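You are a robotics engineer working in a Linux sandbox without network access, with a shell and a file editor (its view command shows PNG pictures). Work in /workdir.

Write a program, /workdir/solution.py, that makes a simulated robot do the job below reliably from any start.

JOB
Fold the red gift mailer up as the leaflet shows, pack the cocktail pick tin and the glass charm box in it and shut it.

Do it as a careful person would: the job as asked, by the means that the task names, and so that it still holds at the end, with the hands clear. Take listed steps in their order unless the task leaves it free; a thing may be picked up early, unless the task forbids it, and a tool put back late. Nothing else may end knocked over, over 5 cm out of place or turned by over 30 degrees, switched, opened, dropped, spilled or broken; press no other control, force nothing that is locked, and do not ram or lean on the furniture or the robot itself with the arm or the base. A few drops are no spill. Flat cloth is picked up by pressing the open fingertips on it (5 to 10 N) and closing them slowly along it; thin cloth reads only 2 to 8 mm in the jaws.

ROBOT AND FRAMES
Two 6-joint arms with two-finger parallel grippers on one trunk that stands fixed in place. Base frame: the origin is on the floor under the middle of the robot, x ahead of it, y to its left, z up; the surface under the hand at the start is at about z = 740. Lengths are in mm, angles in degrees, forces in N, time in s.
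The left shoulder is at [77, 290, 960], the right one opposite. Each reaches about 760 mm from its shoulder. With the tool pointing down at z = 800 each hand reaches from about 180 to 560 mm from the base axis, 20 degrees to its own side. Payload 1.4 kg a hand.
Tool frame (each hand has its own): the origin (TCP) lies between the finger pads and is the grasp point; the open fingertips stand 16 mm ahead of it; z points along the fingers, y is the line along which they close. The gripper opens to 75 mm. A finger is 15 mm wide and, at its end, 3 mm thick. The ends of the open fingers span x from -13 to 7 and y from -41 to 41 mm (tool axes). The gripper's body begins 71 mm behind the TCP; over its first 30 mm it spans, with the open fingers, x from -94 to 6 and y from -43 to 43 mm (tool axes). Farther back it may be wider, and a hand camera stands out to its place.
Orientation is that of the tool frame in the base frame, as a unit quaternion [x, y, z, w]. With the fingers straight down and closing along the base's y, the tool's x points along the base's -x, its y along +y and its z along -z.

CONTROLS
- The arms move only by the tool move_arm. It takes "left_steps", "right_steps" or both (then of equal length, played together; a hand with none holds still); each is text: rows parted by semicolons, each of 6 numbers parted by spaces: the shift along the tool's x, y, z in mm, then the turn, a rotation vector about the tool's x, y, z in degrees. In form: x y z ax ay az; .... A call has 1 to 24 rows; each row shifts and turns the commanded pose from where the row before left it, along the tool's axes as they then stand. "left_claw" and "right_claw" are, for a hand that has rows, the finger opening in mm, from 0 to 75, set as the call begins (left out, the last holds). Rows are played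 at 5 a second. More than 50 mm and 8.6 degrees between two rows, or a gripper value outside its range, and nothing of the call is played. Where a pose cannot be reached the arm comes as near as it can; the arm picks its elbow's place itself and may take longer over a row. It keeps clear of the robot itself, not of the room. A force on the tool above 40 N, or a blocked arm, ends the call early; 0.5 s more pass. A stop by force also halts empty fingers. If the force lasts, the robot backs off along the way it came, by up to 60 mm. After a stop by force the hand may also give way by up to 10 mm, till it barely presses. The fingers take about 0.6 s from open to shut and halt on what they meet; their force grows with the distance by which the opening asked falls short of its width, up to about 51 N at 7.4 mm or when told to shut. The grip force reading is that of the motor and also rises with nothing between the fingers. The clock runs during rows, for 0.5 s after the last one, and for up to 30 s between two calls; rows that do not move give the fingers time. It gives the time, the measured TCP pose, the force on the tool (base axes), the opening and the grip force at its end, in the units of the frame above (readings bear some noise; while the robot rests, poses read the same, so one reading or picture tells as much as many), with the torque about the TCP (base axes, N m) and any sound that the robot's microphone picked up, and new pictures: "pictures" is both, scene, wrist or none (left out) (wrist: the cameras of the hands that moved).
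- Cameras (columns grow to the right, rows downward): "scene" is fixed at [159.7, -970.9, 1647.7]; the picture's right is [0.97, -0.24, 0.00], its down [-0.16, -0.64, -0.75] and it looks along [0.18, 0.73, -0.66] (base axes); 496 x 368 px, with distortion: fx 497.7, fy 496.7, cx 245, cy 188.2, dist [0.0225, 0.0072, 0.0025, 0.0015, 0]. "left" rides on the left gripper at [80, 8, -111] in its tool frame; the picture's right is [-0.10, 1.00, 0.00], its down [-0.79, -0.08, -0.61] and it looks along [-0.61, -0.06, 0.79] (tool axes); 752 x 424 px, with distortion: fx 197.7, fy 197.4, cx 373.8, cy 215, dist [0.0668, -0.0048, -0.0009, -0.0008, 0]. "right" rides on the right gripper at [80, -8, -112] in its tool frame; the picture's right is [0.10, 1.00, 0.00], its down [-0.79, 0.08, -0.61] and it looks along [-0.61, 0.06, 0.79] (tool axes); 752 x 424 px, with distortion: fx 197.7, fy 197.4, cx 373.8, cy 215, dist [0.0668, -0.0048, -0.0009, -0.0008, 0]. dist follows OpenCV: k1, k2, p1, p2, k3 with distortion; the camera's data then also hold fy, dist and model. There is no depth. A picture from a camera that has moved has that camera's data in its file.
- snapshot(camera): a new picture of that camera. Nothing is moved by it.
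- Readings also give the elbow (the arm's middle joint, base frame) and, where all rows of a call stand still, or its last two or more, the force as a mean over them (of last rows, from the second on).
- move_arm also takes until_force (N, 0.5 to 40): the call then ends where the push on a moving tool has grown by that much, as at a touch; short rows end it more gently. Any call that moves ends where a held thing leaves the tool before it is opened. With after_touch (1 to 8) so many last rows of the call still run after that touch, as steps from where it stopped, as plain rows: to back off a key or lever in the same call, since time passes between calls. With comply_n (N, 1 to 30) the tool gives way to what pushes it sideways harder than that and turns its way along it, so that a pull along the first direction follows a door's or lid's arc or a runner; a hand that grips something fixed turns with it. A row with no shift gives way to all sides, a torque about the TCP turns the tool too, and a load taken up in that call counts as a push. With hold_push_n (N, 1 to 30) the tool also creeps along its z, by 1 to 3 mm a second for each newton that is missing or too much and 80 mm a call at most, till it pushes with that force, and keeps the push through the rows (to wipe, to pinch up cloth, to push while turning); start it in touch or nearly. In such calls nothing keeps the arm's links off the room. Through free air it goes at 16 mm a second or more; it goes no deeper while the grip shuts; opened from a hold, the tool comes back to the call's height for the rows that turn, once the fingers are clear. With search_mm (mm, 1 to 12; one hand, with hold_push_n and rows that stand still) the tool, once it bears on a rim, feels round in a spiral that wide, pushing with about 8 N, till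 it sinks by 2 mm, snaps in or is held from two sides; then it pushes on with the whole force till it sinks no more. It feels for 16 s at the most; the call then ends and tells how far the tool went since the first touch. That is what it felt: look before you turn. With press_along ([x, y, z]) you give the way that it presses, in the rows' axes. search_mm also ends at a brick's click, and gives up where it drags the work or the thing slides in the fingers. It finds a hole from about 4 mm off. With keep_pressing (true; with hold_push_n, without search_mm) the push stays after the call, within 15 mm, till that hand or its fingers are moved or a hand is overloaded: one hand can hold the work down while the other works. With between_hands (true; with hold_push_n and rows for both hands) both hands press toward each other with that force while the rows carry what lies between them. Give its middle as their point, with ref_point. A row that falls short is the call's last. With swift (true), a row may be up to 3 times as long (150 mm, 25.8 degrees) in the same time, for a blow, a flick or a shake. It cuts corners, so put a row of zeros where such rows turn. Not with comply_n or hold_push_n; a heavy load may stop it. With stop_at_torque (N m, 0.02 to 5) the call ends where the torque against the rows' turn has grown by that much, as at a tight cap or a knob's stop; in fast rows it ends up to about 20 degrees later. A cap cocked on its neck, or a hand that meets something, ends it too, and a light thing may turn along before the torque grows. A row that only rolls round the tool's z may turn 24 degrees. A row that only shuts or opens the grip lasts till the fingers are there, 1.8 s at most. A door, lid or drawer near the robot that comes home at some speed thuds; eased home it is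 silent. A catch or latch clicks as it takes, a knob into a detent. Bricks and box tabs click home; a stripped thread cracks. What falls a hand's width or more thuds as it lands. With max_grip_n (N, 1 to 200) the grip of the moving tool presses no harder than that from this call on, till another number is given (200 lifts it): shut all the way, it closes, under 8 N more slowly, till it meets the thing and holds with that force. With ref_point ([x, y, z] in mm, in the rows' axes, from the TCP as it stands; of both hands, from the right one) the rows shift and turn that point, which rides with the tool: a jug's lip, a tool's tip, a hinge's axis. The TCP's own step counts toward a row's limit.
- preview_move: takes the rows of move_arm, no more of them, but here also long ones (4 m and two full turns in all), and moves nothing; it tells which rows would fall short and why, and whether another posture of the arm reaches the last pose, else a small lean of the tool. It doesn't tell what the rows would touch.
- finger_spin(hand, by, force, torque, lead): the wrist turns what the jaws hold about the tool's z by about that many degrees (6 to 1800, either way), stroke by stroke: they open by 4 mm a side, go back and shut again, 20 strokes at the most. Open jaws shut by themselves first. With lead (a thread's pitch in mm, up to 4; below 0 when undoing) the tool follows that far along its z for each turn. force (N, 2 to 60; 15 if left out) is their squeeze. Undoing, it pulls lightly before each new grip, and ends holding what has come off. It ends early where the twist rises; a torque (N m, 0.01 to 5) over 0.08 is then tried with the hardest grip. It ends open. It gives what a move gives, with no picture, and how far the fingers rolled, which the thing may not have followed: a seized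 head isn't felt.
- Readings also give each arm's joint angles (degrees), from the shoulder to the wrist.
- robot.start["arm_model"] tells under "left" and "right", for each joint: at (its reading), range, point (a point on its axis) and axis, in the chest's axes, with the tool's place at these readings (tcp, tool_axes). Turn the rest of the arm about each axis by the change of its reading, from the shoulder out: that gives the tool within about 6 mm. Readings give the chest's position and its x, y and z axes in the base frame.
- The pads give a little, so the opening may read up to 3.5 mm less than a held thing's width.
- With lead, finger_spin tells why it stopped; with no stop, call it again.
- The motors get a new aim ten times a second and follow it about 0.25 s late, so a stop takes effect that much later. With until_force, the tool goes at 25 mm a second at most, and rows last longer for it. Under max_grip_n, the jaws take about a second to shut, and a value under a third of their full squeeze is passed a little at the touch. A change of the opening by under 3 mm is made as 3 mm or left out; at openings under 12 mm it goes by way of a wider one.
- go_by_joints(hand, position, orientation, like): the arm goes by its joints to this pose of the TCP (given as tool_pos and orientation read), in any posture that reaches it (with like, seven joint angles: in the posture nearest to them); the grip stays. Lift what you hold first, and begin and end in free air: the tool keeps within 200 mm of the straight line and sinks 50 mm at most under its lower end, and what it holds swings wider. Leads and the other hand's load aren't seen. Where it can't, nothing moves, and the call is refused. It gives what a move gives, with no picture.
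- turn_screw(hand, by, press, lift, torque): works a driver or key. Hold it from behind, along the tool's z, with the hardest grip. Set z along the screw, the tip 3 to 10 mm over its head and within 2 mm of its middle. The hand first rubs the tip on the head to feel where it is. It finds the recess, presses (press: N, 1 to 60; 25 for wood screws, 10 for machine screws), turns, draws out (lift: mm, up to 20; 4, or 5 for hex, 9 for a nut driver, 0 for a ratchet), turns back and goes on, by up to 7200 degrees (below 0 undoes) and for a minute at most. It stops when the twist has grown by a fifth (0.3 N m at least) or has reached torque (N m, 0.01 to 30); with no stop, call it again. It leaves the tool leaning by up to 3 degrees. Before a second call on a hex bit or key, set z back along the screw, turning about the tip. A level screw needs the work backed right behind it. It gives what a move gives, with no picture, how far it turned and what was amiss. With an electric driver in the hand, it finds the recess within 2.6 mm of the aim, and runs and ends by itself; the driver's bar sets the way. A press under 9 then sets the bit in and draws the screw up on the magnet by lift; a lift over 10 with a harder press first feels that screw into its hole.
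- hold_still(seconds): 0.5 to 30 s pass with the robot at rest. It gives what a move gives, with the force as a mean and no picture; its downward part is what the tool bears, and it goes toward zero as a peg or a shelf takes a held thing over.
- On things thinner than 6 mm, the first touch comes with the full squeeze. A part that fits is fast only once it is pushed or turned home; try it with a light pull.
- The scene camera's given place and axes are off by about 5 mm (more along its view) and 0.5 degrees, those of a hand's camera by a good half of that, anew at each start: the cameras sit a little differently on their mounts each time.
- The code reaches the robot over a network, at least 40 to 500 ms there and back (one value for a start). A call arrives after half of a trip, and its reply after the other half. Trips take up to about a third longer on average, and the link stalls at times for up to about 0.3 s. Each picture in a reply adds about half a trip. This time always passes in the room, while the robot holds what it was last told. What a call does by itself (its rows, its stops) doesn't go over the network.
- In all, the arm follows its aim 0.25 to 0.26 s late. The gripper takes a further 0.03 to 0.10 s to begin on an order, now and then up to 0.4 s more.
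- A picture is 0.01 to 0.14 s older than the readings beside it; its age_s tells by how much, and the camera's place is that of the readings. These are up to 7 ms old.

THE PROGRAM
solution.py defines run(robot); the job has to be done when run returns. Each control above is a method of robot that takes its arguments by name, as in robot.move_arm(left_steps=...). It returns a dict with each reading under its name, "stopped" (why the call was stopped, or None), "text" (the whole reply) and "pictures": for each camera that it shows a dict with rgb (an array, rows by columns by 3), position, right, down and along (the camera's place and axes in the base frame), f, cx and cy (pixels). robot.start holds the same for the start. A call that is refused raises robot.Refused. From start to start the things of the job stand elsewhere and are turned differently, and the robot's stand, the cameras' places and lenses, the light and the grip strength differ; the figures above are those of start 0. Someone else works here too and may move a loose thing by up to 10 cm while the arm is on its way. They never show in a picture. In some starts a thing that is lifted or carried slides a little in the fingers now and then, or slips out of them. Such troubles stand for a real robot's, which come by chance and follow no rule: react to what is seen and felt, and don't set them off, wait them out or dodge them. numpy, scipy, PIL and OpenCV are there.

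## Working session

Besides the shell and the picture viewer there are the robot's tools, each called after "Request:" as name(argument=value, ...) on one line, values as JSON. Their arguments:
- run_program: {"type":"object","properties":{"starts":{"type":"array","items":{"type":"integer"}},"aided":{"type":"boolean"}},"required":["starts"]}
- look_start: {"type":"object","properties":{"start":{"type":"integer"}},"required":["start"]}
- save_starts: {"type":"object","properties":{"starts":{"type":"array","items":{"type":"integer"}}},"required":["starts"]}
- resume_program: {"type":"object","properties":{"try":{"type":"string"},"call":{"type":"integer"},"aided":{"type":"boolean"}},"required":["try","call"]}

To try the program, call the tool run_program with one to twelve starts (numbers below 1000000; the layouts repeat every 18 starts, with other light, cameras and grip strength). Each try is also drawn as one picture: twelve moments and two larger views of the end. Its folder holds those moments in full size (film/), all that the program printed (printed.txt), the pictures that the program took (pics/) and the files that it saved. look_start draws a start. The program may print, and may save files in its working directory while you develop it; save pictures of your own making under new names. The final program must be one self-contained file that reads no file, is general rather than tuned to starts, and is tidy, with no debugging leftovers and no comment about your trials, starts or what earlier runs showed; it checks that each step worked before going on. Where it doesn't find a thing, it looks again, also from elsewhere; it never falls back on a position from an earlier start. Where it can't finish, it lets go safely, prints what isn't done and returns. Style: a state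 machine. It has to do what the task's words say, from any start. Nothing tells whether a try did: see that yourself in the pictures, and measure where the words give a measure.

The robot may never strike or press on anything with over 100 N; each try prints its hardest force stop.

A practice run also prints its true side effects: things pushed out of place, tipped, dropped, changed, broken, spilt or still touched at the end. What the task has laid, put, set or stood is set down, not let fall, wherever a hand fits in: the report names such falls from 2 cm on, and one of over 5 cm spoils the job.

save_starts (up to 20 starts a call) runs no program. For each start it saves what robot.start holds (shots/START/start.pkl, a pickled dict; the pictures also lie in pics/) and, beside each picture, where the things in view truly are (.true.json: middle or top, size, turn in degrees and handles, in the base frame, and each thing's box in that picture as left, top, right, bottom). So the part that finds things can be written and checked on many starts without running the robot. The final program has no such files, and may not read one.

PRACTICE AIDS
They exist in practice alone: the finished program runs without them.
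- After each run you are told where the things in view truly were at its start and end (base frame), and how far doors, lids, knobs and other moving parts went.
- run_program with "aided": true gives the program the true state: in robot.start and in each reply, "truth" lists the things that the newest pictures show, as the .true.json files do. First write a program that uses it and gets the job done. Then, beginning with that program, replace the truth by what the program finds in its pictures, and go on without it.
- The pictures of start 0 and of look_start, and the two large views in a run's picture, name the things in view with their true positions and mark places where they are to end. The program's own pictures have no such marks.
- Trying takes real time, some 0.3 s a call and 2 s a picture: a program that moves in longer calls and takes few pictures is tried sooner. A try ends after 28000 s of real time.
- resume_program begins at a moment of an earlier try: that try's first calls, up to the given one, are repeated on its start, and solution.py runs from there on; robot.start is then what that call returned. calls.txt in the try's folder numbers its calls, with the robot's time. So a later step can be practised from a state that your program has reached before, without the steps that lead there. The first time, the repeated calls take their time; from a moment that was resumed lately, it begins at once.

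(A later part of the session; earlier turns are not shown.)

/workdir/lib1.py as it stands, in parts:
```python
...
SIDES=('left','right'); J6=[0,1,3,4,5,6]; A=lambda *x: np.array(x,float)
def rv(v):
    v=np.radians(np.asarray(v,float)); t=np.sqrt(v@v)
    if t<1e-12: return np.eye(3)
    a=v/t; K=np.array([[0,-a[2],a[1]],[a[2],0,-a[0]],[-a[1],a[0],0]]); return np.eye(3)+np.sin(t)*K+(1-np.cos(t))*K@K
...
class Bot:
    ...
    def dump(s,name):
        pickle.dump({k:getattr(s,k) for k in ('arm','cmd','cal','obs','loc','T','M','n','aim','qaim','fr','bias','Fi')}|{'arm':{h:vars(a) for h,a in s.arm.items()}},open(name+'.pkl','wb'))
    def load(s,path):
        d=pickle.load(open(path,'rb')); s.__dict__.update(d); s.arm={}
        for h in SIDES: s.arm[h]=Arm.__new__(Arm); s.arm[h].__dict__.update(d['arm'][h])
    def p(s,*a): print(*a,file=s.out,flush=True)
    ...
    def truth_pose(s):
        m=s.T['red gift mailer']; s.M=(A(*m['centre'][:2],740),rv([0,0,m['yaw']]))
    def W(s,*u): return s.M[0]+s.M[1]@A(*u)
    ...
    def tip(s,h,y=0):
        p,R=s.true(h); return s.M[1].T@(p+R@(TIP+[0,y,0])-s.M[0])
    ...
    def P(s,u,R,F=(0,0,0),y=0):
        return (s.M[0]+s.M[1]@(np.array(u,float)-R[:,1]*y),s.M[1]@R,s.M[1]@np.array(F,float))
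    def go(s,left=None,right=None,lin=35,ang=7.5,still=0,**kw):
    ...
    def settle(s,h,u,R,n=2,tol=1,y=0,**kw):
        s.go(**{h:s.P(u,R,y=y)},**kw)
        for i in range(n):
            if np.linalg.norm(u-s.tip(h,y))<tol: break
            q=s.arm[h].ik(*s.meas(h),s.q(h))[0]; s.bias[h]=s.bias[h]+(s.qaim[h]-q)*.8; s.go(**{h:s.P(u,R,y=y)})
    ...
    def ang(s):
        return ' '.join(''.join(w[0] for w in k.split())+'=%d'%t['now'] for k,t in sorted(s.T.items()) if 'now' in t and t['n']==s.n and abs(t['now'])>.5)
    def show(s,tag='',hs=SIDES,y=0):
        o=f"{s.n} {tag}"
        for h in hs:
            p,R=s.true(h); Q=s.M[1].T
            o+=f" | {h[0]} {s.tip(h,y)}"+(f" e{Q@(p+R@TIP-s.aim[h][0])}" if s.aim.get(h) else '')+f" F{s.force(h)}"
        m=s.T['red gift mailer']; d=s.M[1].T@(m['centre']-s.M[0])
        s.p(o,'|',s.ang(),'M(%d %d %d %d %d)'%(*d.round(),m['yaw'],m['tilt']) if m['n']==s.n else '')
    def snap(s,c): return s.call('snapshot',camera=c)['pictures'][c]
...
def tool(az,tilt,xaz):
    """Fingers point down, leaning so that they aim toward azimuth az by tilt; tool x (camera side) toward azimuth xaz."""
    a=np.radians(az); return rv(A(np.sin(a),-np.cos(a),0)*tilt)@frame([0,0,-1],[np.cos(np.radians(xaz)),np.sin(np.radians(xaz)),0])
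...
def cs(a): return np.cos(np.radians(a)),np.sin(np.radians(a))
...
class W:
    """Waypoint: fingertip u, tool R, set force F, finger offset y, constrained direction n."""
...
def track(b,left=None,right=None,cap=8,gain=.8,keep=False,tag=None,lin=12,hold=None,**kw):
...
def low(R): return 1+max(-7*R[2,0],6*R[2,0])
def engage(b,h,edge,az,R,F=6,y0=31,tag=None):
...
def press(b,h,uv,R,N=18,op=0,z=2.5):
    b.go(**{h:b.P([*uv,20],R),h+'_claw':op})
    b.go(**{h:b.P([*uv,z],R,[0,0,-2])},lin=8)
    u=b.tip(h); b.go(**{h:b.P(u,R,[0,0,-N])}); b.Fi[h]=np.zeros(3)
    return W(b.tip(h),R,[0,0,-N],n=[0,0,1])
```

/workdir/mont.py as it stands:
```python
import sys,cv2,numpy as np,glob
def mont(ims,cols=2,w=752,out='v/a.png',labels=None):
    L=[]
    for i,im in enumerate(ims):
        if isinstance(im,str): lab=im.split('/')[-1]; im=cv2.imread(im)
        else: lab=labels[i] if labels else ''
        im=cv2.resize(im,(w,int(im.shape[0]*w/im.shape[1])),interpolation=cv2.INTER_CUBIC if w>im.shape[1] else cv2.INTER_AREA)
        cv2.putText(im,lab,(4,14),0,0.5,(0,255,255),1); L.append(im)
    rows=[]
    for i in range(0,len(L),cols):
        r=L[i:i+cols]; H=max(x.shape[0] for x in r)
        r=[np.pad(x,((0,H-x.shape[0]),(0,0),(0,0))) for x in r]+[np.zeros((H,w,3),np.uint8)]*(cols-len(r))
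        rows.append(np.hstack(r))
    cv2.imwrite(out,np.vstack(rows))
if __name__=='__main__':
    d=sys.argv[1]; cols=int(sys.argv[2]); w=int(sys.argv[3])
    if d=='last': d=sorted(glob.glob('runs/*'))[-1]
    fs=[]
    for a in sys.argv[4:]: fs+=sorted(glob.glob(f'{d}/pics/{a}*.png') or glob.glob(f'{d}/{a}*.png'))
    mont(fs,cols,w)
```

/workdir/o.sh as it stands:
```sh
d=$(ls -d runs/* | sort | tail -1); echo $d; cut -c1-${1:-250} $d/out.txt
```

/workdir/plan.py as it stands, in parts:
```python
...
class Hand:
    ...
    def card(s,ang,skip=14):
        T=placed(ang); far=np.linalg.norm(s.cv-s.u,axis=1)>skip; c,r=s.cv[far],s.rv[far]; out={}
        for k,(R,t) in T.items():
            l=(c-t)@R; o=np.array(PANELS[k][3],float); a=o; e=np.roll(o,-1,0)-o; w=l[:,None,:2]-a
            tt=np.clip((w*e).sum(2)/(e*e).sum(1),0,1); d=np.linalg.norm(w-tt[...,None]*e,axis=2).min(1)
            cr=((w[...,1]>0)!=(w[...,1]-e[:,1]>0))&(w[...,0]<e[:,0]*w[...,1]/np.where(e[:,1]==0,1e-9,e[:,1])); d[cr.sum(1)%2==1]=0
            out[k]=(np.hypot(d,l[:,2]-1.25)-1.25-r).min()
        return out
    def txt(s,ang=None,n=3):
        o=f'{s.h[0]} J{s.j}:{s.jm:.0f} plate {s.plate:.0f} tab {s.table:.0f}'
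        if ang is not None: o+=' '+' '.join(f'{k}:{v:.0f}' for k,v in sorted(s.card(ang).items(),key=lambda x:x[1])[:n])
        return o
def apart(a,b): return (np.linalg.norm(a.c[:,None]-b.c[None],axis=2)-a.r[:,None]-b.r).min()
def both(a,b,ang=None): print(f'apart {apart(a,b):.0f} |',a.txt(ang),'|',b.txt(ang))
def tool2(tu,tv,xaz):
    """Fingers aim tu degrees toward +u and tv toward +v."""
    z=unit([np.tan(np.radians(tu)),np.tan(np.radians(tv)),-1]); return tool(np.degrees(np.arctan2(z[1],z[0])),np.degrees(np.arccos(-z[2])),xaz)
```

```bash
cd /workdir; cat >> plan.py <<'E'
def blade(az,under,lean,xaz): return tool(az,under,xaz)@rv([0,-lean,0])
def yo(R,az,op): return -(op/2+1)*np.sign(R[:,1]@A(*cs(az),0))
E
cat > t8.py <<'E'
exec(open('plan.py').read())
print('overbend')
for X in (345,360,385):
  R=blade(270,5,30,0); y=yo(R,270,50)
  H=Hand('left',A(-190,0,2.5),tool2(25,0,180),60,0,F=(0,0,-25),X=X)
  for t in (40,70,100,130,150,168):
    c,s=cs(t); u=A(105,56.5+155*c,155*s-20) if t<90 else A(105,56.5+135*c,135*s)
    print(X,t,end=' '); both(Hand('right',u,R,50,y,X=X),H,{'bw':t})
print('front scoop')
for X in (345,360,385):
  for lean in (15,30):
    R=blade(90,10,lean,0); y=yo(R,90,60)
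    print(X,lean,Hand('right',A(50,-120,1),R,60,y,F=(0,10,-3),X=X).txt({'bw':87}))
E
python3 t8.py
```

```text
overbend
345 40 apart 252 | r J4:30 plate 287 tab 83 rlw:3 l:11 tf:16 | l J3:41 plate 87 tab 2 liw:-1 lwt:21 low:28
345 70 apart 248 | r J4:34 plate 229 tab 129 rlw:2 tf:2 l:11 | l J3:41 plate 87 tab 2 liw:-1 lwt:21 low:28
345 100 apart 242 | r J4:41 plate 158 tab 137 rlw:1 l:15 tf:18 | l J3:41 plate 87 tab 2 liw:-1 llw:4 lwt:21
345 130 apart 242 | r J3:48 plate 89 tab 107 rlw:5 tf:13 l:18 | l J3:41 plate 87 tab 2 liw:-1 llw:2 lwt:21
345 150 apart 230 | r J3:37 plate 51 tab 71 rlw:7 tf:17 l:19 | l J3:41 plate 87 tab 2 liw:-1 lwt:21 llw:24
345 168 apart 217 | r J3:31 plate 36 tab 32 rlw:8 l:20 tf:21 | l J3:41 plate 87 tab 2 liw:-1 lwt:21 low:28
360 40 apart 253 | r J4:27 plate 300 tab 83 rlw:3 l:11 tf:16 | l J6:43 plate 101 tab 2 liw:-1 lwt:21 low:28
360 70 apart 248 | r J4:31 plate 244 tab 129 rlw:2 tf:2 l:11 | l J6:43 plate 101 tab 2 liw:-1 lwt:21 low:28
360 100 apart 242 | r J4:40 plate 173 tab 137 rlw:1 l:15 tf:18 | l J6:43 plate 101 tab 2 liw:-1 llw:4 lwt:21
360 130 apart 241 | r J3:51 plate 103 tab 107 rlw:5 tf:13 l:18 | l J6:43 plate 101 tab 2 liw:-1 llw:2 lwt:21
360 150 apart 231 | r J3:41 plate 66 tab 71 rlw:7 tf:17 l:19 | l J6:43 plate 101 tab 2 liw:-1 lwt:21 llw:24
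360 168 apart 218 | r J3:34 plate 51 tab 32 rlw:8 l:20 tf:21 | l J6:43 plate 101 tab 2 liw:-1 lwt:21 low:28
385 40 apart 256 | r J4:19 plate 307 tab 83 rlw:3 l:11 tf:16 | l J6:42 plate 125 tab 2 liw:-1 lwt:21 low:28
385 70 apart 248 | r J4:27 plate 268 tab 129 rlw:2 tf:2 l:11 | l J6:42 plate 125 tab 2 liw:-1 lwt:21 low:28
385 100 apart 242 | r J4:37 plate 196 tab 137 rlw:1 l:15 tf:18 | l J6:42 plate 125 tab 2 liw:-1 llw:4 lwt:21
385 130 apart 241 | r J4:50 plate 127 tab 107 rlw:5 tf:13 l:18 | l J6:42 plate 125 tab 2 liw:-1 llw:2 lwt:21
385 150 apart 233 | r J3:46 plate 91 tab 71 rlw:7 tf:17 l:19 | l J6:42 plate 125 tab 2 liw:-1 lwt:21 llw:24
385 168 apart 219 | r J3:39 plate 76 tab 32 rlw:8 l:20 tf:21 | l J6:42 plate 125 tab 2 liw:-1 lwt:21 low:28
front scoop
345 15 r J3:42 plate 60 tab 12 fw:9 base:10 rfe:33
345 30 r J3:29 plate 59 tab 11 fw:8 base:9 rfe:29
360 15 r J3:44 plate 77 tab 12 fw:9 base:10 rfe:33
360 30 r J3:32 plate 75 tab 11 fw:8 base:9 rfe:29
385 15 r J3:49 plate 104 tab 12 fw:9 base:10 rfe:33
385 30 r J3:36 plate 100 tab 11 fw:8 base:9 rfe:29
```

```bash
cd /workdir; cat >> lib1.py <<'E'
def blade(az,under,lean,xaz): return tool(az,under,xaz)@rv([0,-lean,0])
def yo(R,az,op): return -(op/2+1)*np.sign(R[:,1]@A(*cs(az),0))
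HAND={1:'right',-1:'left'}; Z=A(0,0,1)
def tr(b,ways,**kw): track(b,ways.get('left'),ways.get('right'),**kw)
def lift(b,*hs,dz=25):
    for h in hs: b.Fi[h]=np.zeros(3)
    R={h:b.M[1].T@b.aim[h][1] for h in hs}
    b.go(**{h:[b.P(b.tip(h),R[h]),b.P(b.tip(h)+dz*Z,R[h])] for h in hs})
def drag(b,X,Y,yaw,N=9,tag=None):
    Rs={HAND[s]:blade(0,0,15,90-90*s) for s in (1,-1)}; U={HAND[s]:A(125*s,-10,2.5) for s in (1,-1)}
    b.go(**{h:b.P(U[h]+30*Z,Rs[h]) for h in SIDES},left_claw=0,right_claw=0)
    b.go(**{h:b.P(U[h]+2*Z,Rs[h],-2*Z) for h in SIDES},lin=8)
    b.go(**{h:b.P(b.tip(h),Rs[h],-N*Z) for h in SIDES}); U={h:b.tip(h) for h in SIDES}
    o,Q=b.M; y0=np.degrees(np.arctan2(Q[1,0],Q[0,0])); d=A(X,Y,740)-o; k=int(max(np.linalg.norm(d)/15,abs(yaw-y0)/5))+1
    for h in SIDES: b.Fi[h]=np.zeros(3)
    for t in list(np.arange(1,k+1)/k)+[1,1]:
        b.M=(o+d*t,rv([0,0,y0+(yaw-y0)*t]))
        tr(b,{h:W(U[h],Rs[h],-N*Z,n=Z) for h in SIDES},keep=True,cap=6,tag=tag)
    lift(b,*SIDES); b.truth_pose(); b.p('dragged',b.M[0],b.T['red gift mailer']['yaw'])
E
cat > e16.py <<'E'
@guard
def run(b):
    b.load('/workdir/runs/004_start10/s0.pkl')
    sg=-1; h,g=HAND[sg],HAND[-sg]; az=270-19*sg; R=blade(az,7,25,90-109*sg); RH=blade(0,0,25,90+90*sg)
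    b.go(**{g:b.P([sg*25,-10,30],RH),h:b.P([sg*105,222,50],R),g+'_claw':50,h+'_claw':60},pictures='both')
    H=press(b,g,(sg*25,-10),RH,op=50); b.show('hold')
    y,E=engage(b,h,(sg*105,211),az,R,F=5,tag='bw'); d=A(*cs(az),0); r=154.5; hv=E[1]-r
    for a in (2,4,7,10,15,20,27,35,45,55,65,75,80):
        c,s=cs(a); e=A(0,c,s); F=np.interp(a,[20,55],[5,1]); f=-F*(e*-d[1]-A(d[0],0,0))
        tr(b,{g:H,h:W(A(E[0],hv,E[2])+r*e,R,f,y,e)},keep=a!=2,hold=g,tag='a%d'%a)
    b.snap('scene')
    b.go(**{h:b.P(b.tip(h,y)+A(0,0,30),R,y=y)}); b.show('off')
    b.go(**{h:b.P(A(sg*200,60,200),R,y=y)}); lift(b,g)
    b.go(**{h:b.P(A(sg*200,0,60),blade(0,0,15,90-90*sg))},pictures='scene'); b.show('rest')
    b.truth_pose(); drag(b,355,0,-90,tag='drag')
    b.snap('scene')
E
cat lib1.py e16.py > solution.py
```

```text
(no output)
```

Request:
resume_program(try="runs/004_start10", call=11, aided=true)

```text
start 10: the program ran to its end; ended at 74 s after 39 calls; force stops 0; side effects: none; picture: runs/025_start10/film.png
truly, at the start (base frame, mm): red gift mailer middle [364.0, 6.0, 741.0], turned -83.0 degrees; cocktail pick tin middle [413.0, 258.0, 749.0], turned -40.0 degrees; red gift mailer inside top [368.0, 6.0, 743.0], turned -83.0 degrees; glass charm box middle [423.0, -311.0, 750.0], turned -116.0 degrees; red gift mailer left wall top middle [344.0, 165.0, 741.0], turned to 0.0 degrees (shut 90.0, open 0.0); red gift mailer left inner wall middle [340.0, 199.0, 741.0], turned to 0.0 degrees (shut 90.0, open 0.0); red gift mailer right front ear middle [293.0, -119.0, 741.0], turned to -0.0 degrees (shut 90.0, open 0.0); red gift mailer left outer wall middle [349.0, 130.0, 741.0], turned to -0.0 degrees (shut 90.0, open 0.0); red gift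 mailer right outer wall middle [380.0, -118.0, 741.0], turned to -0.0 degrees (shut 90.0, open 0.0); red gift mailer right wall top middle [384.0, -153.0, 741.0], turned to 0.0 degrees (shut 90.0, open 0.0); red gift mailer right inner wall middle [389.0, -187.0, 741.0], turned to 0.0 degrees (shut 90.0, open 0.0); red gift mailer left back ear middle [436.0, 131.0, 741.0], turned to 0.0 degrees (shut 90.0, open 0.0); red gift mailer left front ear middle [264.0, 109.0, 741.0], turned to -0.0 degrees (shut 90.0, open 0.0); red gift mailer front wall middle [277.0, -5.0, 741.0], turned to 0.0 degrees (shut 90.0, open 0.0); red gift mailer right back ear middle [465.0, -97.0, 741.0], turned to 0.0 degrees (shut 90.0, open 0.0); red gift mailer left lid wing middle [525.0, 132.0, 741.0], turned to 0.0 degrees (shut 90.0, open 0.0)
truly, at the end (base frame, mm): red gift mailer middle [362.0, 4.0, 742.0], turned -84.0 degrees; cocktail pick tin middle [413.0, 258.0, 749.0], turned -40.0 degrees; red gift mailer inside top [366.0, 5.0, 743.0], turned -84.0 degrees; glass charm box middle [423.0, -311.0, 750.0], turned -116.0 degrees; red gift mailer left outer wall middle [349.0, 129.0, 742.0], turned to -0.0 degrees (shut 90.0, open 0.0); red gift mailer right outer wall middle [375.0, -120.0, 742.0], turned to -0.0 degrees (shut 90.0, open 0.0); red gift mailer right wall top middle [378.0, -155.0, 742.0], turned to 0.1 degrees (shut 90.0, open 0.0); red gift mailer right front ear middle [287.0, -119.0, 742.0], turned to 0.0 degrees (shut 90.0, open 0.0); red gift mailer left inner wall middle [342.0, 197.0, 742.0], turned to 0.0 degrees (shut 90.0, open 0.0); red gift mailer right inner wall middle [382.0, -189.0, 742.0], turned to 0.0 degrees (shut 90.0, open 0.0);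 red gift mailer left front ear middle [264.0, 110.0, 742.0], turned to 0.0 degrees (shut 90.0, open 0.0); red gift mailer left back ear middle [436.0, 128.0, 742.0], turned to 0.0 degrees (shut 90.0, open 0.0); red gift mailer right back ear middle [460.0, -101.0, 742.0], turned to 0.0 degrees (shut 90.0, open 0.0); red gift mailer front wall middle [274.0, -5.0, 742.0], turned to 0.0 degrees (shut 90.0, open 0.0); red gift mailer back wall middle [449.0, 14.0, 742.0], turned to -0.0 degrees (shut 90.0, open 0.0); red gift mailer left lid wing middle [525.0, 127.0, 742.0], turned to 0.0 degrees (shut 90.0, open 0.0)
truly, parts that move: red gift mailer left wall top turns from 90 (shut) to 0 (open) degrees: 0 at the start, 0 to 0.2 on the way, 0.2 at the end; red gift mailer left inner wall turns from 90 (shut) to 0 (open) degrees: 0 at the start, 0 to 0 on the way, 0 at the end; red gift mailer right front ear turns from 90 (shut) to 0 (open) degrees: -0 at the start, -0 to -0 on the way, 0 at the end; red gift mailer left outer wall turns from 90 (shut) to 0 (open) degrees: -0 at the start, -0 to -0 on the way, -0 at the end; red gift mailer right outer wall turns from 90 (shut) to 0 (open) degrees: -0 at the start, -0 to -0 on the way, -0 at the end; red gift mailer right wall top turns from 90 (shut) to 0 (open) degrees: 0 at the start, 0 to 0.1 on the way, 0.1 at the end; red gift mailer right inner wall turns from 90 (shut) to 0 (open) degrees: 0 at the start, 0 to 0 on the way, 0 at the end; red gift mailer left back ear turns from 90 (shut) to 0 (open) degrees: 0 at the start, 0 to 0 on the way, 0 at the end
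```

```bash
cd /workdir; sh o.sh
```

```text
runs/025_start10
15 hold | l [-105.2  224.4   51.4] e[-0.2  2.4  1.4] F[ 1.2 -0.1 -2.2] | r [-22.  -20.6   5.1] e[ 1.5 -4.7 -2.7] F[  0.   -0.5 -15.7] |  M(0 0 1 -83 0)
23 bw push z0=3.3 | l [-101.6  202.2    4.8] e[ 3.3 -8.7  2.2] F[ 1.6 -3.5 -1.7] |  M(0 0 1 -83 0)
24 a2 l [-95.1 187.7   5.6] e[  6.9 -14.4  -3.1] Fi[-1.3 -0.   1.3] r [-21.3 -21.4   4.8] e[ 0.7 -0.8 -0.2] Fi[-0.1  0.1  0. ]  M(0 0 1 y0 t0)
25 a4 l [-99.9 171.3   5.5] e[  2.  -30.4  -8.6] Fi[-2.  -0.2  3.3] r [-21.5 -21.3   5.4] e[ 0.5 -0.7  0.4] Fi[-0.2  0.2  0. ]  M(0 0 1 y0 t0)
26 a7 l [-106.   158.8    9.5] e[ -4.1 -42.2 -12.6] Fi[-1.9 -0.6  5.1] r [-21.9 -20.8   5.6] e[ 0.1 -0.2  0.6] Fi[-0.2  0.2  0. ]  M(0 0 1 y0 t0)
27 a10 l [-103.1  160.5   26.3] e[ -1.1 -39.3  -3.8] Fi[-1.5 -0.7  4.1] r [-21.9 -20.8   5.6] e[ 0.1 -0.2  0.6] Fi[-0.3  0.2  0. ]  M(0 0 1 y0 t0)
28 a15 l [-102.8  155.2   34.8] e[ -0.8 -41.6  -8.5] Fi[-1.2 -0.9  3.3] r [-21.9 -20.8   5.6] e[ 0.1 -0.2  0.6] Fi[-0.3  0.3  0. ]  M(0 0 1 y0 t0)
29 a20 l [-102.1  150.7   44.8] e[ -0.1 -42.1 -11.3] Fi[-1.  -0.8  2.2] r [-22.3 -20.1   5.8] e[-0.3  0.5  0.8] Fi[-0.2  0.2  0. ]  M(0 0 1 y0 t0)
30 a27 l [-100.8  147.6   62. ] e[  1.1 -37.7 -11.5] Fi[-0.7 -0.3  0.6] r [-22.  -20.6   5.5] e[0.  0.  0.5] Fi[-0.2  0.2  0. ]  M(0 0 1 y0 t0)
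31 a35 l [-103.3  146.    78.3] e[ -1.4 -28.2 -13.7] Fi[-0.2  0.4 -0.6] r [-22.1 -20.6   5.6] e[-0.1  0.1  0.6] Fi[-0.2  0.2  0. ]  M(0 0 1 y0 t0)
32 a45 l [-104.1  144.1   99.7] e[ -2.2 -12.7 -12.9] Fi[ 0.1  0.6 -0.6] r [-22.1 -20.6   5.6] e[-0.1  0.1  0.6] Fi[-0.2  0.2  0. ]  M(0 0 1 y0 t0)
33 a55 l [-103.2  134.3  122.1] e[-1.3 -2.  -7.8] Fi[ 0.2  0.2 -0.1] r [-22.2 -20.2   5.8] e[-0.3  0.5  0.8] Fi[-0.1  0.1  0. ]  M(0 0 1 y0 t0)
34 a65 l [-101.6  113.8  137.4] e[ 0.3  0.9 -6. ] Fi[-0.  -0.4  0.2] r [-21.9 -20.3   5.7] e[0.1 0.3 0.7] Fi[-0.1  0.1  0. ]  M(0 0 1 y0 t0)
35 a75 l [-103.7   93.   148.1] e[-1.8  5.4 -4.5] Fi[ 0.2 -1.3  0.3] r [-22.1 -20.3   5.7] e[-0.1  0.3  0.7] Fi[-0.1  0.   0. ]  M(0 0 1 y0 t0)
   >> ['the right forearm leant on something, up to 5 N']
36 a80 l [-106.8   85.4  152.7] e[-4.9 11.  -2.7] Fi[ 0.8 -2.8  0.5] r [-21.7 -20.3   6. ] e[0.3 0.3 1. ] Fi[-0.2  0.   0. ]  M(0 0 1 y0 t0)
   >> ['the right forearm leant on something, up to 4 N']
38 off | l [-98.4  61.3 184.8] e[-1.6  4.9 -1.7] F[ 0.2 -0.4  0.4] | r [-21.7 -20.2   6. ] e[0.3 0.4 1. ] F[ -0.4  -0.3 -17.4] |  M(0 0 1 -83 0)
41 rest | l [-199.1    2.7   59.3] e[ 0.9  2.7 -0.7] F[ 0.1  0.5 -5.8] | r [-19.8 -21.7  28.1] e[ 2.  -1.5 -2.9] F[ 0.6 -0.6  4. ] |  M(0 0 1 -83 0)
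45 drag l [-129.6  -16.5    3.3] e[-2.4 -2.4 -0.4] Fi[0.3 0.2 0. ] r [125.1  -8.3   6.1] e[-4.3 10.6  0.6] Fi[ 0.6 -1.4  0. ]  M(-3 5 1 y4 t0)
46 drag l [-130.4  -19.9    3.6] e[-3.2 -5.8 -0.2] Fi[0.6 0.7 0. ] r [125.1  -7.3   6. ] e[-4.3 11.6  0.6] Fi[ 1.1 -3.   0. ]  M(-5 8 2 y7 t0)
47 drag l [-130.2  -19.4    3.7] e[-3.  -5.3 -0.1] Fi[1.  1.2 0. ] r [126.4 -10.9   5.8] e[-3.1  8.1  0.3] Fi[ 1.5 -4.   0. ]  M(-5 7 2 y6 t0)
48 drag l [-129.5  -19.5    3.5] e[-2.3 -5.4 -0.3] Fi[1.2 1.8 0. ] r [127.5 -15.3   5.6] e[-1.9  3.7  0.2] Fi[ 1.7 -4.5  0. ]  M(-4 7 2 y6 t0)
dragged [362.   4. 740.] -84.0
```

```bash
cd /workdir; ls runs/025_start10/pics runs/025_start10/film; python3 - <<'E'
import glob
from mont import mont
f=sorted(glob.glob('runs/025_start10/film/*.png'))
mont([f[i] for i in (4,5,7,8)]+sorted(glob.glob('runs/025_start10/pics/*left*'))[-1:]+sorted(glob.glob('runs/025_start10/pics/*scene*'))[-3:-2],2,700)
E
```

```text
runs/025_start10/film:
00_27s.png
01_33s.png
02_38s.png
03_43s.png
04_48s.png
05_54s.png
06_54s.png
07_57s.png
08_64s.png
09_69s.png
10_73s.png
11_74s.png

runs/025_start10/pics:
018_left.json
018_left.png
018_right.json
018_right.png
018_scene.json
018_scene.png
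047_scene.json
047_scene.png
051_scene.json
051_scene.png
061_scene.json
061_scene.png
```

View /workdir/v/a.png

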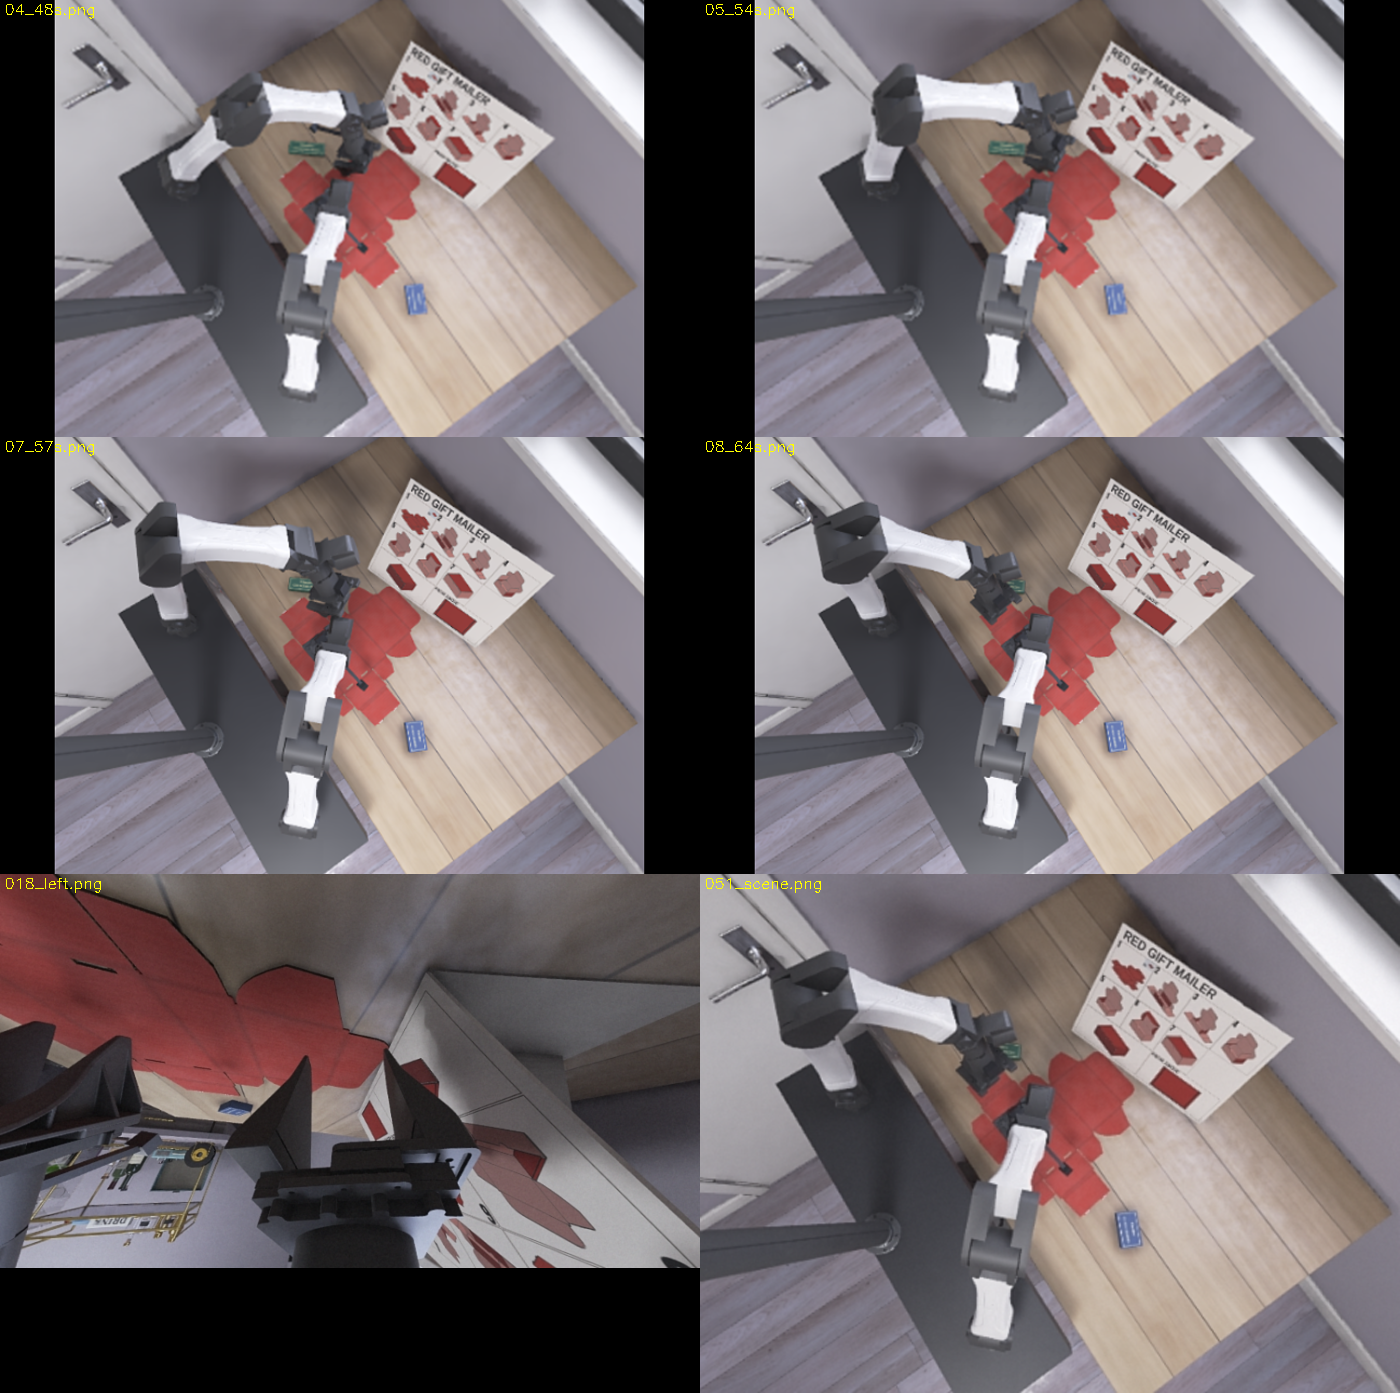

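```bash
cd /workdir; python3 - <<'E'
s=open('lib1.py').read()
i=s.index('def drag(')
s=s[:i]+'''def drag(b,X,Y,yaw,N=6,tag=None):
    Rs={HAND[s]:blade(0,0,15,90-90*s) for s in (1,-1)}; U={HAND[s]:A(125*s,-10,2.5) for s in (1,-1)}
    b.go(**{h:b.P(U[h]+30*Z,Rs[h]) for h in SIDES},left_claw=0,right_claw=0)
    b.go(**{h:b.P(U[h]+2*Z,Rs[h],-2*Z) for h in SIDES},lin=8)
    b.go(**{h:b.P(b.tip(h),Rs[h],-N*Z) for h in SIDES}); U={h:b.tip(h) for h in SIDES}
    o,Q=b.M; y0=np.degrees(np.arctan2(Q[1,0],Q[0,0])); d=A(X,Y,740)-o; k=int(max(np.linalg.norm(d)/25,abs(yaw-y0)/7))+1
    for h in SIDES: b.Fi[h]=np.zeros(3)
    for t in list(np.arange(1,k+1)/k)+[1]*5:
        b.M=(o+d*t,rv([0,0,y0+(yaw-y0)*t])); e={h:(U[h]-b.tip(h))*[1,1,0] for h in SIDES}
        if t==1 and max(np.linalg.norm(x) for x in e.values())<4: break
        tr(b,{h:W(U[h],Rs[h],-N*Z+.4*N*e[h]/max(4,np.linalg.norm(e[h])),n=Z) for h in SIDES},keep=True,cap=4,tag=tag)
    lift(b,*SIDES); b.truth_pose(); b.p('dragged',b.M[0],b.T['red gift mailer']['yaw'])
'''
open('lib1.py','w').write(s)
E
cat > e17.py <<'E'
@guard
def run(b):
    b.load('/workdir/runs/004_start10/s0.pkl')
    b.snap('scene'); drag(b,300,0,-90,tag='drag'); b.dump('s0'); b.p('calls',b.n)
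    sg=-1; h,g=HAND[sg],HAND[-sg]; az=270-19*sg; RH=blade(0,0,25,90+90*sg); d=A(*cs(az),0)
    b.go(**{g:b.P([0,-10,30],RH),h:b.P([sg*105,222,50],blade(az,7,10,90-109*sg)),g+'_claw':50,h+'_claw':60},pictures='scene')
    H=press(b,g,(0,-10),RH,op=50)
    for lean,un in ((0,7),(12,7),(25,7),(25,3),(25,14)):
        R=blade(az,un,lean,90-109*sg); y=yo(R,az,60); E=A(sg*108,210,0); z0=low(R)
        b.go(**{h:b.P(E-8*d+20*Z,R,y=y)})
        b.settle(h,E-7*d+(z0+5)*Z,R,y=y,n=1)
        b.go(**{h:b.P(E-6*d+z0*Z,R,-4*Z,y)},lin=3,still=1); z0=b.tip(h,y)[2]; o=f'lean {lean} {un}:'
        for f,fz in ((0,4),(1,3),(2,3),(3,3),(4,3),(5,3),(6,3),(6,1)):
            b.go(**{h:b.P(E+z0*Z,R,f*d-fz*Z,y)},lin=3); t=b.tip(h,y); o+=' (%.1f %.1f)'%((t-E)@d,t[2])
        b.p(o,b.ang(),b.mp())
        if un==7: b.snap(h)
        b.go(**{h:[b.P(b.tip(h,y)-2*d,R,y=y),b.P(E-8*d+20*Z,R,y=y)]})
E
cat lib1.py e17.py > solution.py
```

```text
(no output)
```

Request:
resume_program(try="runs/004_start10", call=11, aided=true)

```text
start 10: the program ran to its end; ended at 109 s after 80 calls; force stops 0; side effects: gift box is still touched; picture: runs/026_start10/film.png
truly, at the start (base frame, mm): red gift mailer middle [364.0, 6.0, 741.0], turned -83.0 degrees; cocktail pick tin middle [413.0, 258.0, 749.0], turned -40.0 degrees; red gift mailer inside top [368.0, 6.0, 743.0], turned -83.0 degrees; glass charm box middle [423.0, -311.0, 750.0], turned -116.0 degrees; red gift mailer left wall top middle [344.0, 165.0, 741.0], turned to 0.0 degrees (shut 90.0, open 0.0); red gift mailer left inner wall middle [340.0, 199.0, 741.0], turned to 0.0 degrees (shut 90.0, open 0.0); red gift mailer right front ear middle [293.0, -119.0, 741.0], turned to -0.0 degrees (shut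 90.0, open 0.0); red gift mailer left outer wall middle [349.0, 130.0, 741.0], turned to -0.0 degrees (shut 90.0, open 0.0); red gift mailer right outer wall middle [380.0, -118.0, 741.0], turned to -0.0 degrees (shut 90.0, open 0.0); red gift mailer right wall top middle [384.0, -153.0, 741.0], turned to 0.0 degrees (shut 90.0, open 0.0); red gift mailer right inner wall middle [389.0, -187.0, 741.0], turned to 0.0 degrees (shut 90.0, open 0.0); red gift mailer left back ear middle [436.0, 131.0, 741.0], turned to 0.0 degrees (shut 90.0, open 0.0); red gift mailer left front ear middle [264.0, 109.0, 741.0], turned to -0.0 degrees (shut 90.0, open 0.0); red gift mailer front wall middle [277.0, -5.0, 741.0], turned to 0.0 degrees (shut 90.0, open 0.0); red gift mailer right back ear middle [465.0, -97.0, 741.0], turned to 0.0 degrees (shut 90.0, open 0.0); red gift mailer left lid wing middle [525.0, 132.0, 741.0], turned to 0.0 degrees (shut 90.0, open 0.0)
truly, at the end (base frame, mm): red gift mailer middle [316.0, 0.0, 741.0], turned -87.0 degrees; cocktail pick tin middle [413.0, 258.0, 749.0], turned -40.0 degrees; red gift mailer inside top [320.0, 0.0, 743.0], turned -87.0 degrees; glass charm box middle [423.0, -311.0, 750.0], turned -116.0 degrees; red gift mailer left lid wing middle [485.0, 114.0, 742.0], turned to 0.7 degrees (shut 90.0, open 0.0); red gift mailer front wall middle [228.0, -4.0, 742.0], turned to 0.0 degrees (shut 90.0, open 0.0); red gift mailer back wall middle [404.0, 4.0, 742.0], turned to 0.0 degrees (shut 90.0, open 0.0); red gift mailer left back ear middle [397.0, 119.0, 742.0], turned to 0.0 degrees (shut 90.0, open 0.0); red gift mailer right outer wall middle [322.0, -125.0, 741.0], turned to 0.0 degrees (shut 90.0, open 0.0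); red gift mailer lid middle [490.0, 9.0, 742.0], turned to -0.0 degrees (shut 90.0, open 0.0); red gift mailer right front ear middle [235.0, -119.0, 742.0], turned to 0.0 degrees (shut 90.0, open 0.0); red gift mailer tuck flap middle [573.0, 13.0, 742.0], turned to 0.0 degrees (shut 90.0, open 0.0); red gift mailer left outer wall middle [310.0, 125.0, 741.0], turned to -0.0 degrees (shut 90.0, open 0.0); red gift mailer right back ear middle [408.0, -110.0, 742.0], turned to 0.0 degrees (shut 90.0, open 0.0); red gift mailer right wall top middle [324.0, -160.0, 742.0], turned to 0.1 degrees (shut 90.0, open 0.0); red gift mailer left front ear middle [224.0, 110.0, 742.0], turned to 0.0 degrees (shut 90.0, open 0.0)
truly, parts that move: red gift mailer left wall top turns from 90 (shut) to 0 (open) degrees: 0 at the start, 0 to 0.1 on the way, 0.1 at the end; red gift mailer left inner wall turns from 90 (shut) to 0 (open) degrees: 0 at the start, 0 to 0 on the way, 0 at the end; red gift mailer right front ear turns from 90 (shut) to 0 (open) degrees: -0 at the start, -0 to -0 on the way, 0 at the end; red gift mailer left outer wall turns from 90 (shut) to 0 (open) degrees: -0 at the start, -0 to -0 on the way, -0 at the end; red gift mailer right outer wall turns from 90 (shut) to 0 (open) degrees: -0 at the start, -0 to -0 on the way, 0 at the end; red gift mailer right wall top turns from 90 (shut) to 0 (open) degrees: 0 at the start, 0 to 0.1 on the way, 0.1 at the end; red gift mailer right inner wall turns from 90 (shut) to 0 (open) degrees: 0 at the start, 0 to 0 on the way, -0 at the end; red gift mailer left back ear turns from 90 (shut) to 0 (open) degrees: 0 at the start, 0 to 0 on the way, 0 at the end
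```

```bash
cd /workdir; sh o.sh
```

```text
runs/026_start10
16 drag l [-130.2  -13.9    3.9] e[ 0.4 -0.7 -0.2] Fi[-0.1  0.1  0. ] r [126.4 -17.3   6.3] e[0.7 1.2 0.3] Fi[-0.1 -0.2  0. ]  M(0 7 2 y1 t0)
17 drag l [-130.7  -14.2    4. ] e[-0.1 -1.  -0.1] Fi[-0.1  0.2  0. ] r [125.9 -17.8   6.4] e[0.1 0.7 0.4] Fi[-0.2 -0.3  0. ]  M(0 13 2 y3 t0)
18 drag l [-129.5  -14.1    4.3] e[ 1.1 -0.8  0.2] Fi[-0.3  0.3  0. ] r [126.7 -21.7   7. ] e[ 0.9 -3.3  1. ] Fi[-0.2  0.2  0. ]  M(0 17 2 y3 t0)
dragged [316.   0. 740.] -87.0
calls 19
  LIMIT left [ 19.3  82.5   9.8  88.1  77.2 -44.2] 0.7
  LIMIT left [ 22.4  78.3  19.7  84.3  80.9 -42.5] 0.0
  LIMIT left [ 24.6  80.9  21.4  85.9  84.2 -40.7] 0.0
lean 0 7: (-4.0 3.3) (-3.2 3.4) (-1.0 3.5) (-0.1 3.3) (10.3 3.7) (12.8 3.9) (23.3 3.9) (33.2 5.3)  M(0 0 1 y0 t0)
  LIMIT left [ 23.7  80.3  21.4  85.   84.2 -41.5] 0.0
lean 12 7: (-5.3 1.6) (-4.9 1.6) (-2.1 1.0) (-1.3 1.5) (-0.7 1.7) (-0.3 1.6) (0.4 0.9) (0.4 1.3)  M(0 0 1 y0 t0)
lean 25 7: (-2.0 4.3) (-1.4 4.2) (-0.5 4.0) (-0.3 4.3) (3.3 4.3) (7.4 4.3) (12.5 4.3) (18.5 5.1)  M(0 0 1 y0 t0)
lean 25 3: (-3.1 1.7) (-2.5 1.7) (-1.8 1.6) (-1.5 1.8) (-0.4 1.5) (0.5 1.4) (1.1 0.8) (1.0 1.2)  M(0 0 1 y0 t0)
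lean 25 14: (-5.6 2.2) (-5.1 2.2) (-3.9 2.4) (-1.8 2.3) (-0.6 1.7) (-0.0 1.7) (0.3 2.3) (0.5 2.4)  M(0 0 1 y0 t0)
```

```bash
cd /workdir; cat >> lib1.py <<'E'
def engage(b,h,edge,az,R,F=6,op=60,tag=None):
    d=A(*cs(az),0); E=A(*edge,0); y=yo(R,az,op); z0=low(R)
    b.go(**{h:b.P(E-13*d+20*Z,R,y=y),h+'_claw':op})
    b.settle(h,E-13*d+(z0+5)*Z,R,y=y,n=1)
    b.go(**{h:b.P(E-13*d+z0*Z,R,-6*Z,y)},lin=3,still=1); t0=b.tip(h,y); z0=t0[2]
    b.go(**{h:[b.P(E-10*d+z0*Z,R,-3*Z,y),b.P(E-3*d+z0*Z,R,2*d-3*Z,y)]+[b.P(E+z0*Z,R,f*d-3*Z,y) for f in np.arange(2,F+.1,.7)]},lin=1.5); t1=b.tip(h,y)
    b.go(**{h:b.P(E+z0*Z,R,F*d-Z,y)},lin=3); t=b.tip(h,y)
    if tag: b.p(b.n,tag,*['(%.1f %.1f)'%((x-E)@d,x[2]) for x in (t0,t1,t)],b.mp())
    return y,E+d*((t-E)@d)+z0*Z
E
sed -i 's/def drag(b,X,Y,yaw,N=6/def drag(b,X,Y,yaw,N=9/' lib1.py
cat > t8.py <<'E'
exec(open('plan.py').read())
LAY=pickle.load(open('lay.pkl','rb'))
for s,(X,Y,yaw,a,b) in enumerate(LAY):
    o=f'{s:2d} {X:.0f} {Y:.0f} {yaw:.0f} |'
    for h,g,sg in (('right','left',1),('left','right',-1)):
        az=270-19*sg; R=blade(az,7,25,90-109*sg); y=yo(R,az,60)
        hs=[Hand(h,A(sg*105,56.5+155*cs(t)[0],155*cs(t)[1]),R,60,y,X=X,Y=Y,yaw=yaw) for t in (0,30,60,80)]
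        if min(x.jm for x in hs)<20: continue
        for u,v,RH in ((-10,-10,blade(0,0,35,90+90*sg)),(10,-25,tool2(25*sg,10,270))):
            H=Hand(g,A(sg*u,v,3),RH,50,0,F=(0,0,-18),X=X,Y=Y,yaw=yaw)
            o+=f' {h[0]} {min(x.jm for x in hs):.0f} ap {min(apart(H,x) for x in hs):.0f} {H.txt({"bw":80},0)} c {min(H.card({"bw":80})[k] for k in ("bw","l","tf")):.0f} |'
    print(o)
E
python3 t8.py
```

```text
 0 328 -20 -52 | l 53 ap 77 r J6:24 plate 91 tab 9  c -10 | l 53 ap 75 r J3:62 plate 68 tab -1  c -7 |
 1 310 40 -70 | l 49 ap 98 r J6:57 plate 60 tab 9  c 3 | l 49 ap 89 r J3:60 plate 6 tab -1  c 5 |
 2 342 15 -93 | r 38 ap 94 l J3:49 plate 86 tab 9  c 11 | r 38 ap 83 l J3:51 plate 10 tab -1  c 9 | l 33 ap 91 r J3:51 plate 79 tab 9  c 22 | l 33 ap 81 r J3:54 plate 2 tab -1  c 9 |
 3 371 92 -125 | r 53 ap 76 l J6:12 plate 135 tab 9  c -6 | r 53 ap 70 l J4:64 plate 107 tab -1  c -7 |
 4 353 -81 -123 | r 51 ap 92 l J6:41 plate 109 tab 9  c -6 | r 51 ap 91 l J4:59 plate 76 tab -1  c -3 |
 5 307 21 -86 | r 37 ap 87 l J3:38 plate 45 tab 9  c 22 | r 37 ap 77 l J3:40 plate -33 tab -1  c 9 | l 42 ap 90 r J3:48 plate 53 tab 9  c 18 | l 42 ap 80 r J3:50 plate -23 tab -1  c 9 |
 6 286 -88 -60 | l 56 ap 72 r J6:26 plate 47 tab 9  c -10 | l 56 ap 71 r J3:40 plate 10 tab -1  c -7 |
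 7 379 107 -51 | l 51 ap 92 r J6:33 plate 139 tab 9  c -9 | l 51 ap 91 r J4:48 plate 117 tab -1  c -5 |
 8 391 191 -121 | r 43 ap 80 l J6:-2 plate 157 tab 9  c 6 | r 43 ap 67 l J4:60 plate 124 tab -1  c -1 |
 9 267 127 -71 | l 41 ap 97 r J5:66 plate 19 tab 9  c 15 | l 41 ap 87 r J2:68 plate -29 tab -1  c 9 |
10 364 6 -83 | l 38 ap 98 r J3:60 plate 109 tab 9  c 7 | l 38 ap 87 r J3:60 plate 36 tab -1  c 9 |
11 343 128 -99 | r 40 ap 80 l J6:39 plate 95 tab 9  c -7 | r 40 ap 80 l J3:41 plate 24 tab -1  c -3 | l 23 ap 96 r J2:67 plate 84 tab 9  c 25 | l 23 ap 89 r J6:56 plate -2 tab -1  c 9 |
12 269 -42 -63 | r 24 ap 87 l J3:39 plate -12 tab 9  c 25 | r 24 ap 82 l J6:35 plate -36 tab -1  c 9 | l 51 ap 80 r J6:41 plate 26 tab 9  c -6 | l 51 ap 80 r J3:40 plate -17 tab -1  c -2 |
13 347 -16 -71 | l 49 ap 89 r J6:46 plate 97 tab 9  c -4 | l 49 ap 89 r J3:58 plate 41 tab -1  c -0 |
14 326 -2 -113 | r 52 ap 89 l J6:46 plate 78 tab 9  c -4 | r 52 ap 88 l J3:58 plate 29 tab -1  c -0 |
15 293 103 -89 | r 40 ap 90 l J3:27 plate 35 tab 9  c 7 | r 40 ap 79 l J3:27 plate -40 tab -1  c 9 | l 36 ap 92 r J3:60 plate 41 tab 9  c 25 | l 36 ap 84 r J6:63 plate -25 tab -1  c 9 |
16 373 -68 -86 | r 23 ap 95 l J3:67 plate 109 tab 9  c 25 | r 23 ap 86 l J2:68 plate 30 tab -1  c 9 | l 30 ap 95 r J3:52 plate 119 tab 9  c 1 | l 30 ap 89 r J3:51 plate 43 tab -1  c 4 |
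17 268 10 -76 | r 35 ap 81 l J3:30 plate 5 tab 9  c 25 | r 35 ap 74 l J3:34 plate -39 tab -1  c 9 | l 50 ap 92 r J3:43 plate 18 tab 9  c 10 | l 50 ap 80 r J3:44 plate -44 tab -1  c 9 |
```

```bash
cd /workdir; cat > t8.py <<'E'
exec(open('plan.py').read())
LAY=pickle.load(open('lay.pkl','rb'))
for s,(X,Y,yaw,a,b) in enumerate(LAY):
    o=f'{s:2d} {X:.0f} {Y:.0f} {yaw:.0f} |'
    for h,g,sg in (('right','left',1),('left','right',-1)):
        if (yaw<-90)!=(sg>0): continue
        az=270-19*sg; R=blade(az,7,25,90-109*sg); y=yo(R,az,60)
        hs=[Hand(h,A(sg*105,56.5+155*cs(t)[0],155*cs(t)[1]),R,60,y,X=X,Y=Y,yaw=yaw) for t in (0,30,60,80,100)]
        for u,v,RH in ((-135,-5,blade(0,0,20,90+90*sg-(yaw+90))),(-150,-5,blade(0,0,20,90+90*sg-(yaw+90)))):
            H=Hand(g,A(sg*u,v,3),RH,50,0,F=(0,0,-25),X=X,Y=Y,yaw=yaw)
            o+=f' {h[0]} {min(x.jm for x in hs):.0f} pl {min(x.plate for x in hs):.0f} ap {min(apart(H,x) for x in hs):.0f} {H.txt()} c {min(H.card({"bw":t})[k] for k in ("bw","l","tf","llw","rlw") for t in (80,100)):.0f} |'
    print(o)
E
python3 t8.py
cat > e16.py <<'E'
def yaw_of(b): return np.degrees(np.arctan2(b.M[1][1,0],b.M[1][0,0]))
@guard
def run(b):
    b.load('/workdir/runs/004_start10/s0.pkl'); b.snap('scene')
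    sg=-1; h,g=HAND[sg],HAND[-sg]; az=270-19*sg; R=blade(az,7,25,90-109*sg); RH=blade(0,0,20,90+90*sg-(yaw_of(b)+90))
    b.go(**{g:b.P([-sg*150,-5,30],RH),h:b.P([sg*105,222,50],R),g+'_claw':50,h+'_claw':60})
    H=press(b,g,(-sg*150,-5),RH,N=25,op=50); b.show('hold')
    y,E=engage(b,h,(sg*105,211),az,R,F=5,tag='bw'); d=A(*cs(az),0); r=154.5; hv=E[1]-r
    for a in (2,4,7,10,15,20,27,35,45,55,65,75,85,95,105):
        c,s=cs(a); e=A(0,c,s); F=np.interp(a,[30,70],[5,1]); f=-F*(e*-d[1]-A(d[0],0,0))
        tr(b,{g:H,h:W(A(E[0],hv,E[2])+r*e,R,f,y,e)},keep=a!=2,hold=g,tag='a%d'%a)
    b.snap('scene')
    b.go(**{h:b.P(b.tip(h,y)+A(0,0,30),R,y=y)}); b.show('off')
    b.go(**{h:b.P(A(sg*200,60,200),R,y=y)}); lift(b,g)
    b.go(**{h:b.P(A(sg*200,0,60),blade(0,0,15,90-90*sg))},pictures='scene'); b.show('rest')
E
cat lib1.py e16.py > solution.py
```

```text
 0 328 -20 -52 | l 51 pl 90 ap 134 r J6:53 plate 150 tab 11 c -7 | l 51 pl 90 ap 148 r J6:50 plate 159 tab 11 c 0 |
 1 310 40 -70 | l 46 pl 92 ap 146 r J3:54 plate 97 tab 11 c -9 | l 46 pl 92 ap 159 r J3:53 plate 102 tab 11 c -9 |
 2 342 15 -93 | r 38 pl 145 ap 147 l J3:45 plate 91 tab 11 c -8 | r 38 pl 145 ap 160 l J3:44 plate 92 tab 11 c -8 |
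 3 371 92 -125 | r 53 pl 112 ap 135 l J6:40 plate 188 tab 11 c -7 | r 53 pl 112 ap 147 l J6:37 plate 197 tab 11 c 1 |
 4 353 -81 -123 | r 45 pl 105 ap 147 l J4:53 plate 165 tab 11 c -7 | r 45 pl 105 ap 160 l J4:53 plate 173 tab 11 c 1 |
 5 307 21 -86 | l 42 pl 111 ap 150 r J3:41 plate 60 tab 11 c -8 | l 42 pl 111 ap 163 r J3:40 plate 61 tab 11 c -8 |
 6 286 -88 -60 | l 56 pl 59 ap 132 r J6:43 plate 98 tab 11 c -7 | l 56 pl 59 ap 146 r J6:40 plate 106 tab 11 c -1 |
 7 379 107 -51 | l 46 pl 110 ap 151 r J4:44 plate 203 tab 11 c -7 | l 46 pl 110 ap 164 r J4:43 plate 209 tab 11 c -0 |
 8 391 191 -121 | r 43 pl 129 ap 119 l J6:23 plate 204 tab 11 c -7 | r 43 pl 129 ap 129 l J6:22 plate 212 tab 11 c -0 |
 9 267 127 -71 | l 35 pl 54 ap 157 r J3:58 plate 58 tab 11 c -9 | l 35 pl 54 ap 169 r J3:56 plate 62 tab 11 c -9 |
10 364 6 -83 | l 38 pl 159 ap 148 r J3:55 plate 120 tab 11 c -10 | l 38 pl 159 ap 161 r J6:52 plate 122 tab 11 c -10 |
11 343 128 -99 | r 40 pl 137 ap 138 l J6:31 plate 111 tab 11 c -8 | r 40 pl 137 ap 152 l J6:28 plate 114 tab 11 c -8 |
12 269 -42 -63 | l 48 pl 47 ap 135 r J3:39 plate 75 tab 11 c -8 | l 48 pl 47 ap 148 r J3:40 plate 81 tab 11 c -4 |
13 347 -16 -71 | l 49 pl 127 ap 142 r J6:52 plate 131 tab 11 c -9 | l 49 pl 127 ap 155 r J6:49 plate 136 tab 11 c -9 |
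14 326 -2 -113 | r 51 pl 103 ap 141 l J3:55 plate 119 tab 11 c -8 | r 51 pl 103 ap 154 l J6:53 plate 125 tab 11 c -7 |
15 293 103 -89 | l 36 pl 102 ap 159 r J3:49 plate 42 tab 11 c -6 | l 36 pl 102 ap 171 r J3:47 plate 42 tab 11 c -6 |
16 373 -68 -86 | l 30 pl 172 ap 143 r J6:42 plate 125 tab 11 c -8 | l 30 pl 172 ap 156 r J6:40 plate 126 tab 11 c -8 |
17 268 10 -76 | l 44 pl 61 ap 145 r J3:37 plate 46 tab 11 c -10 | l 44 pl 61 ap 158 r J3:36 plate 49 tab 11 c -10 |
```

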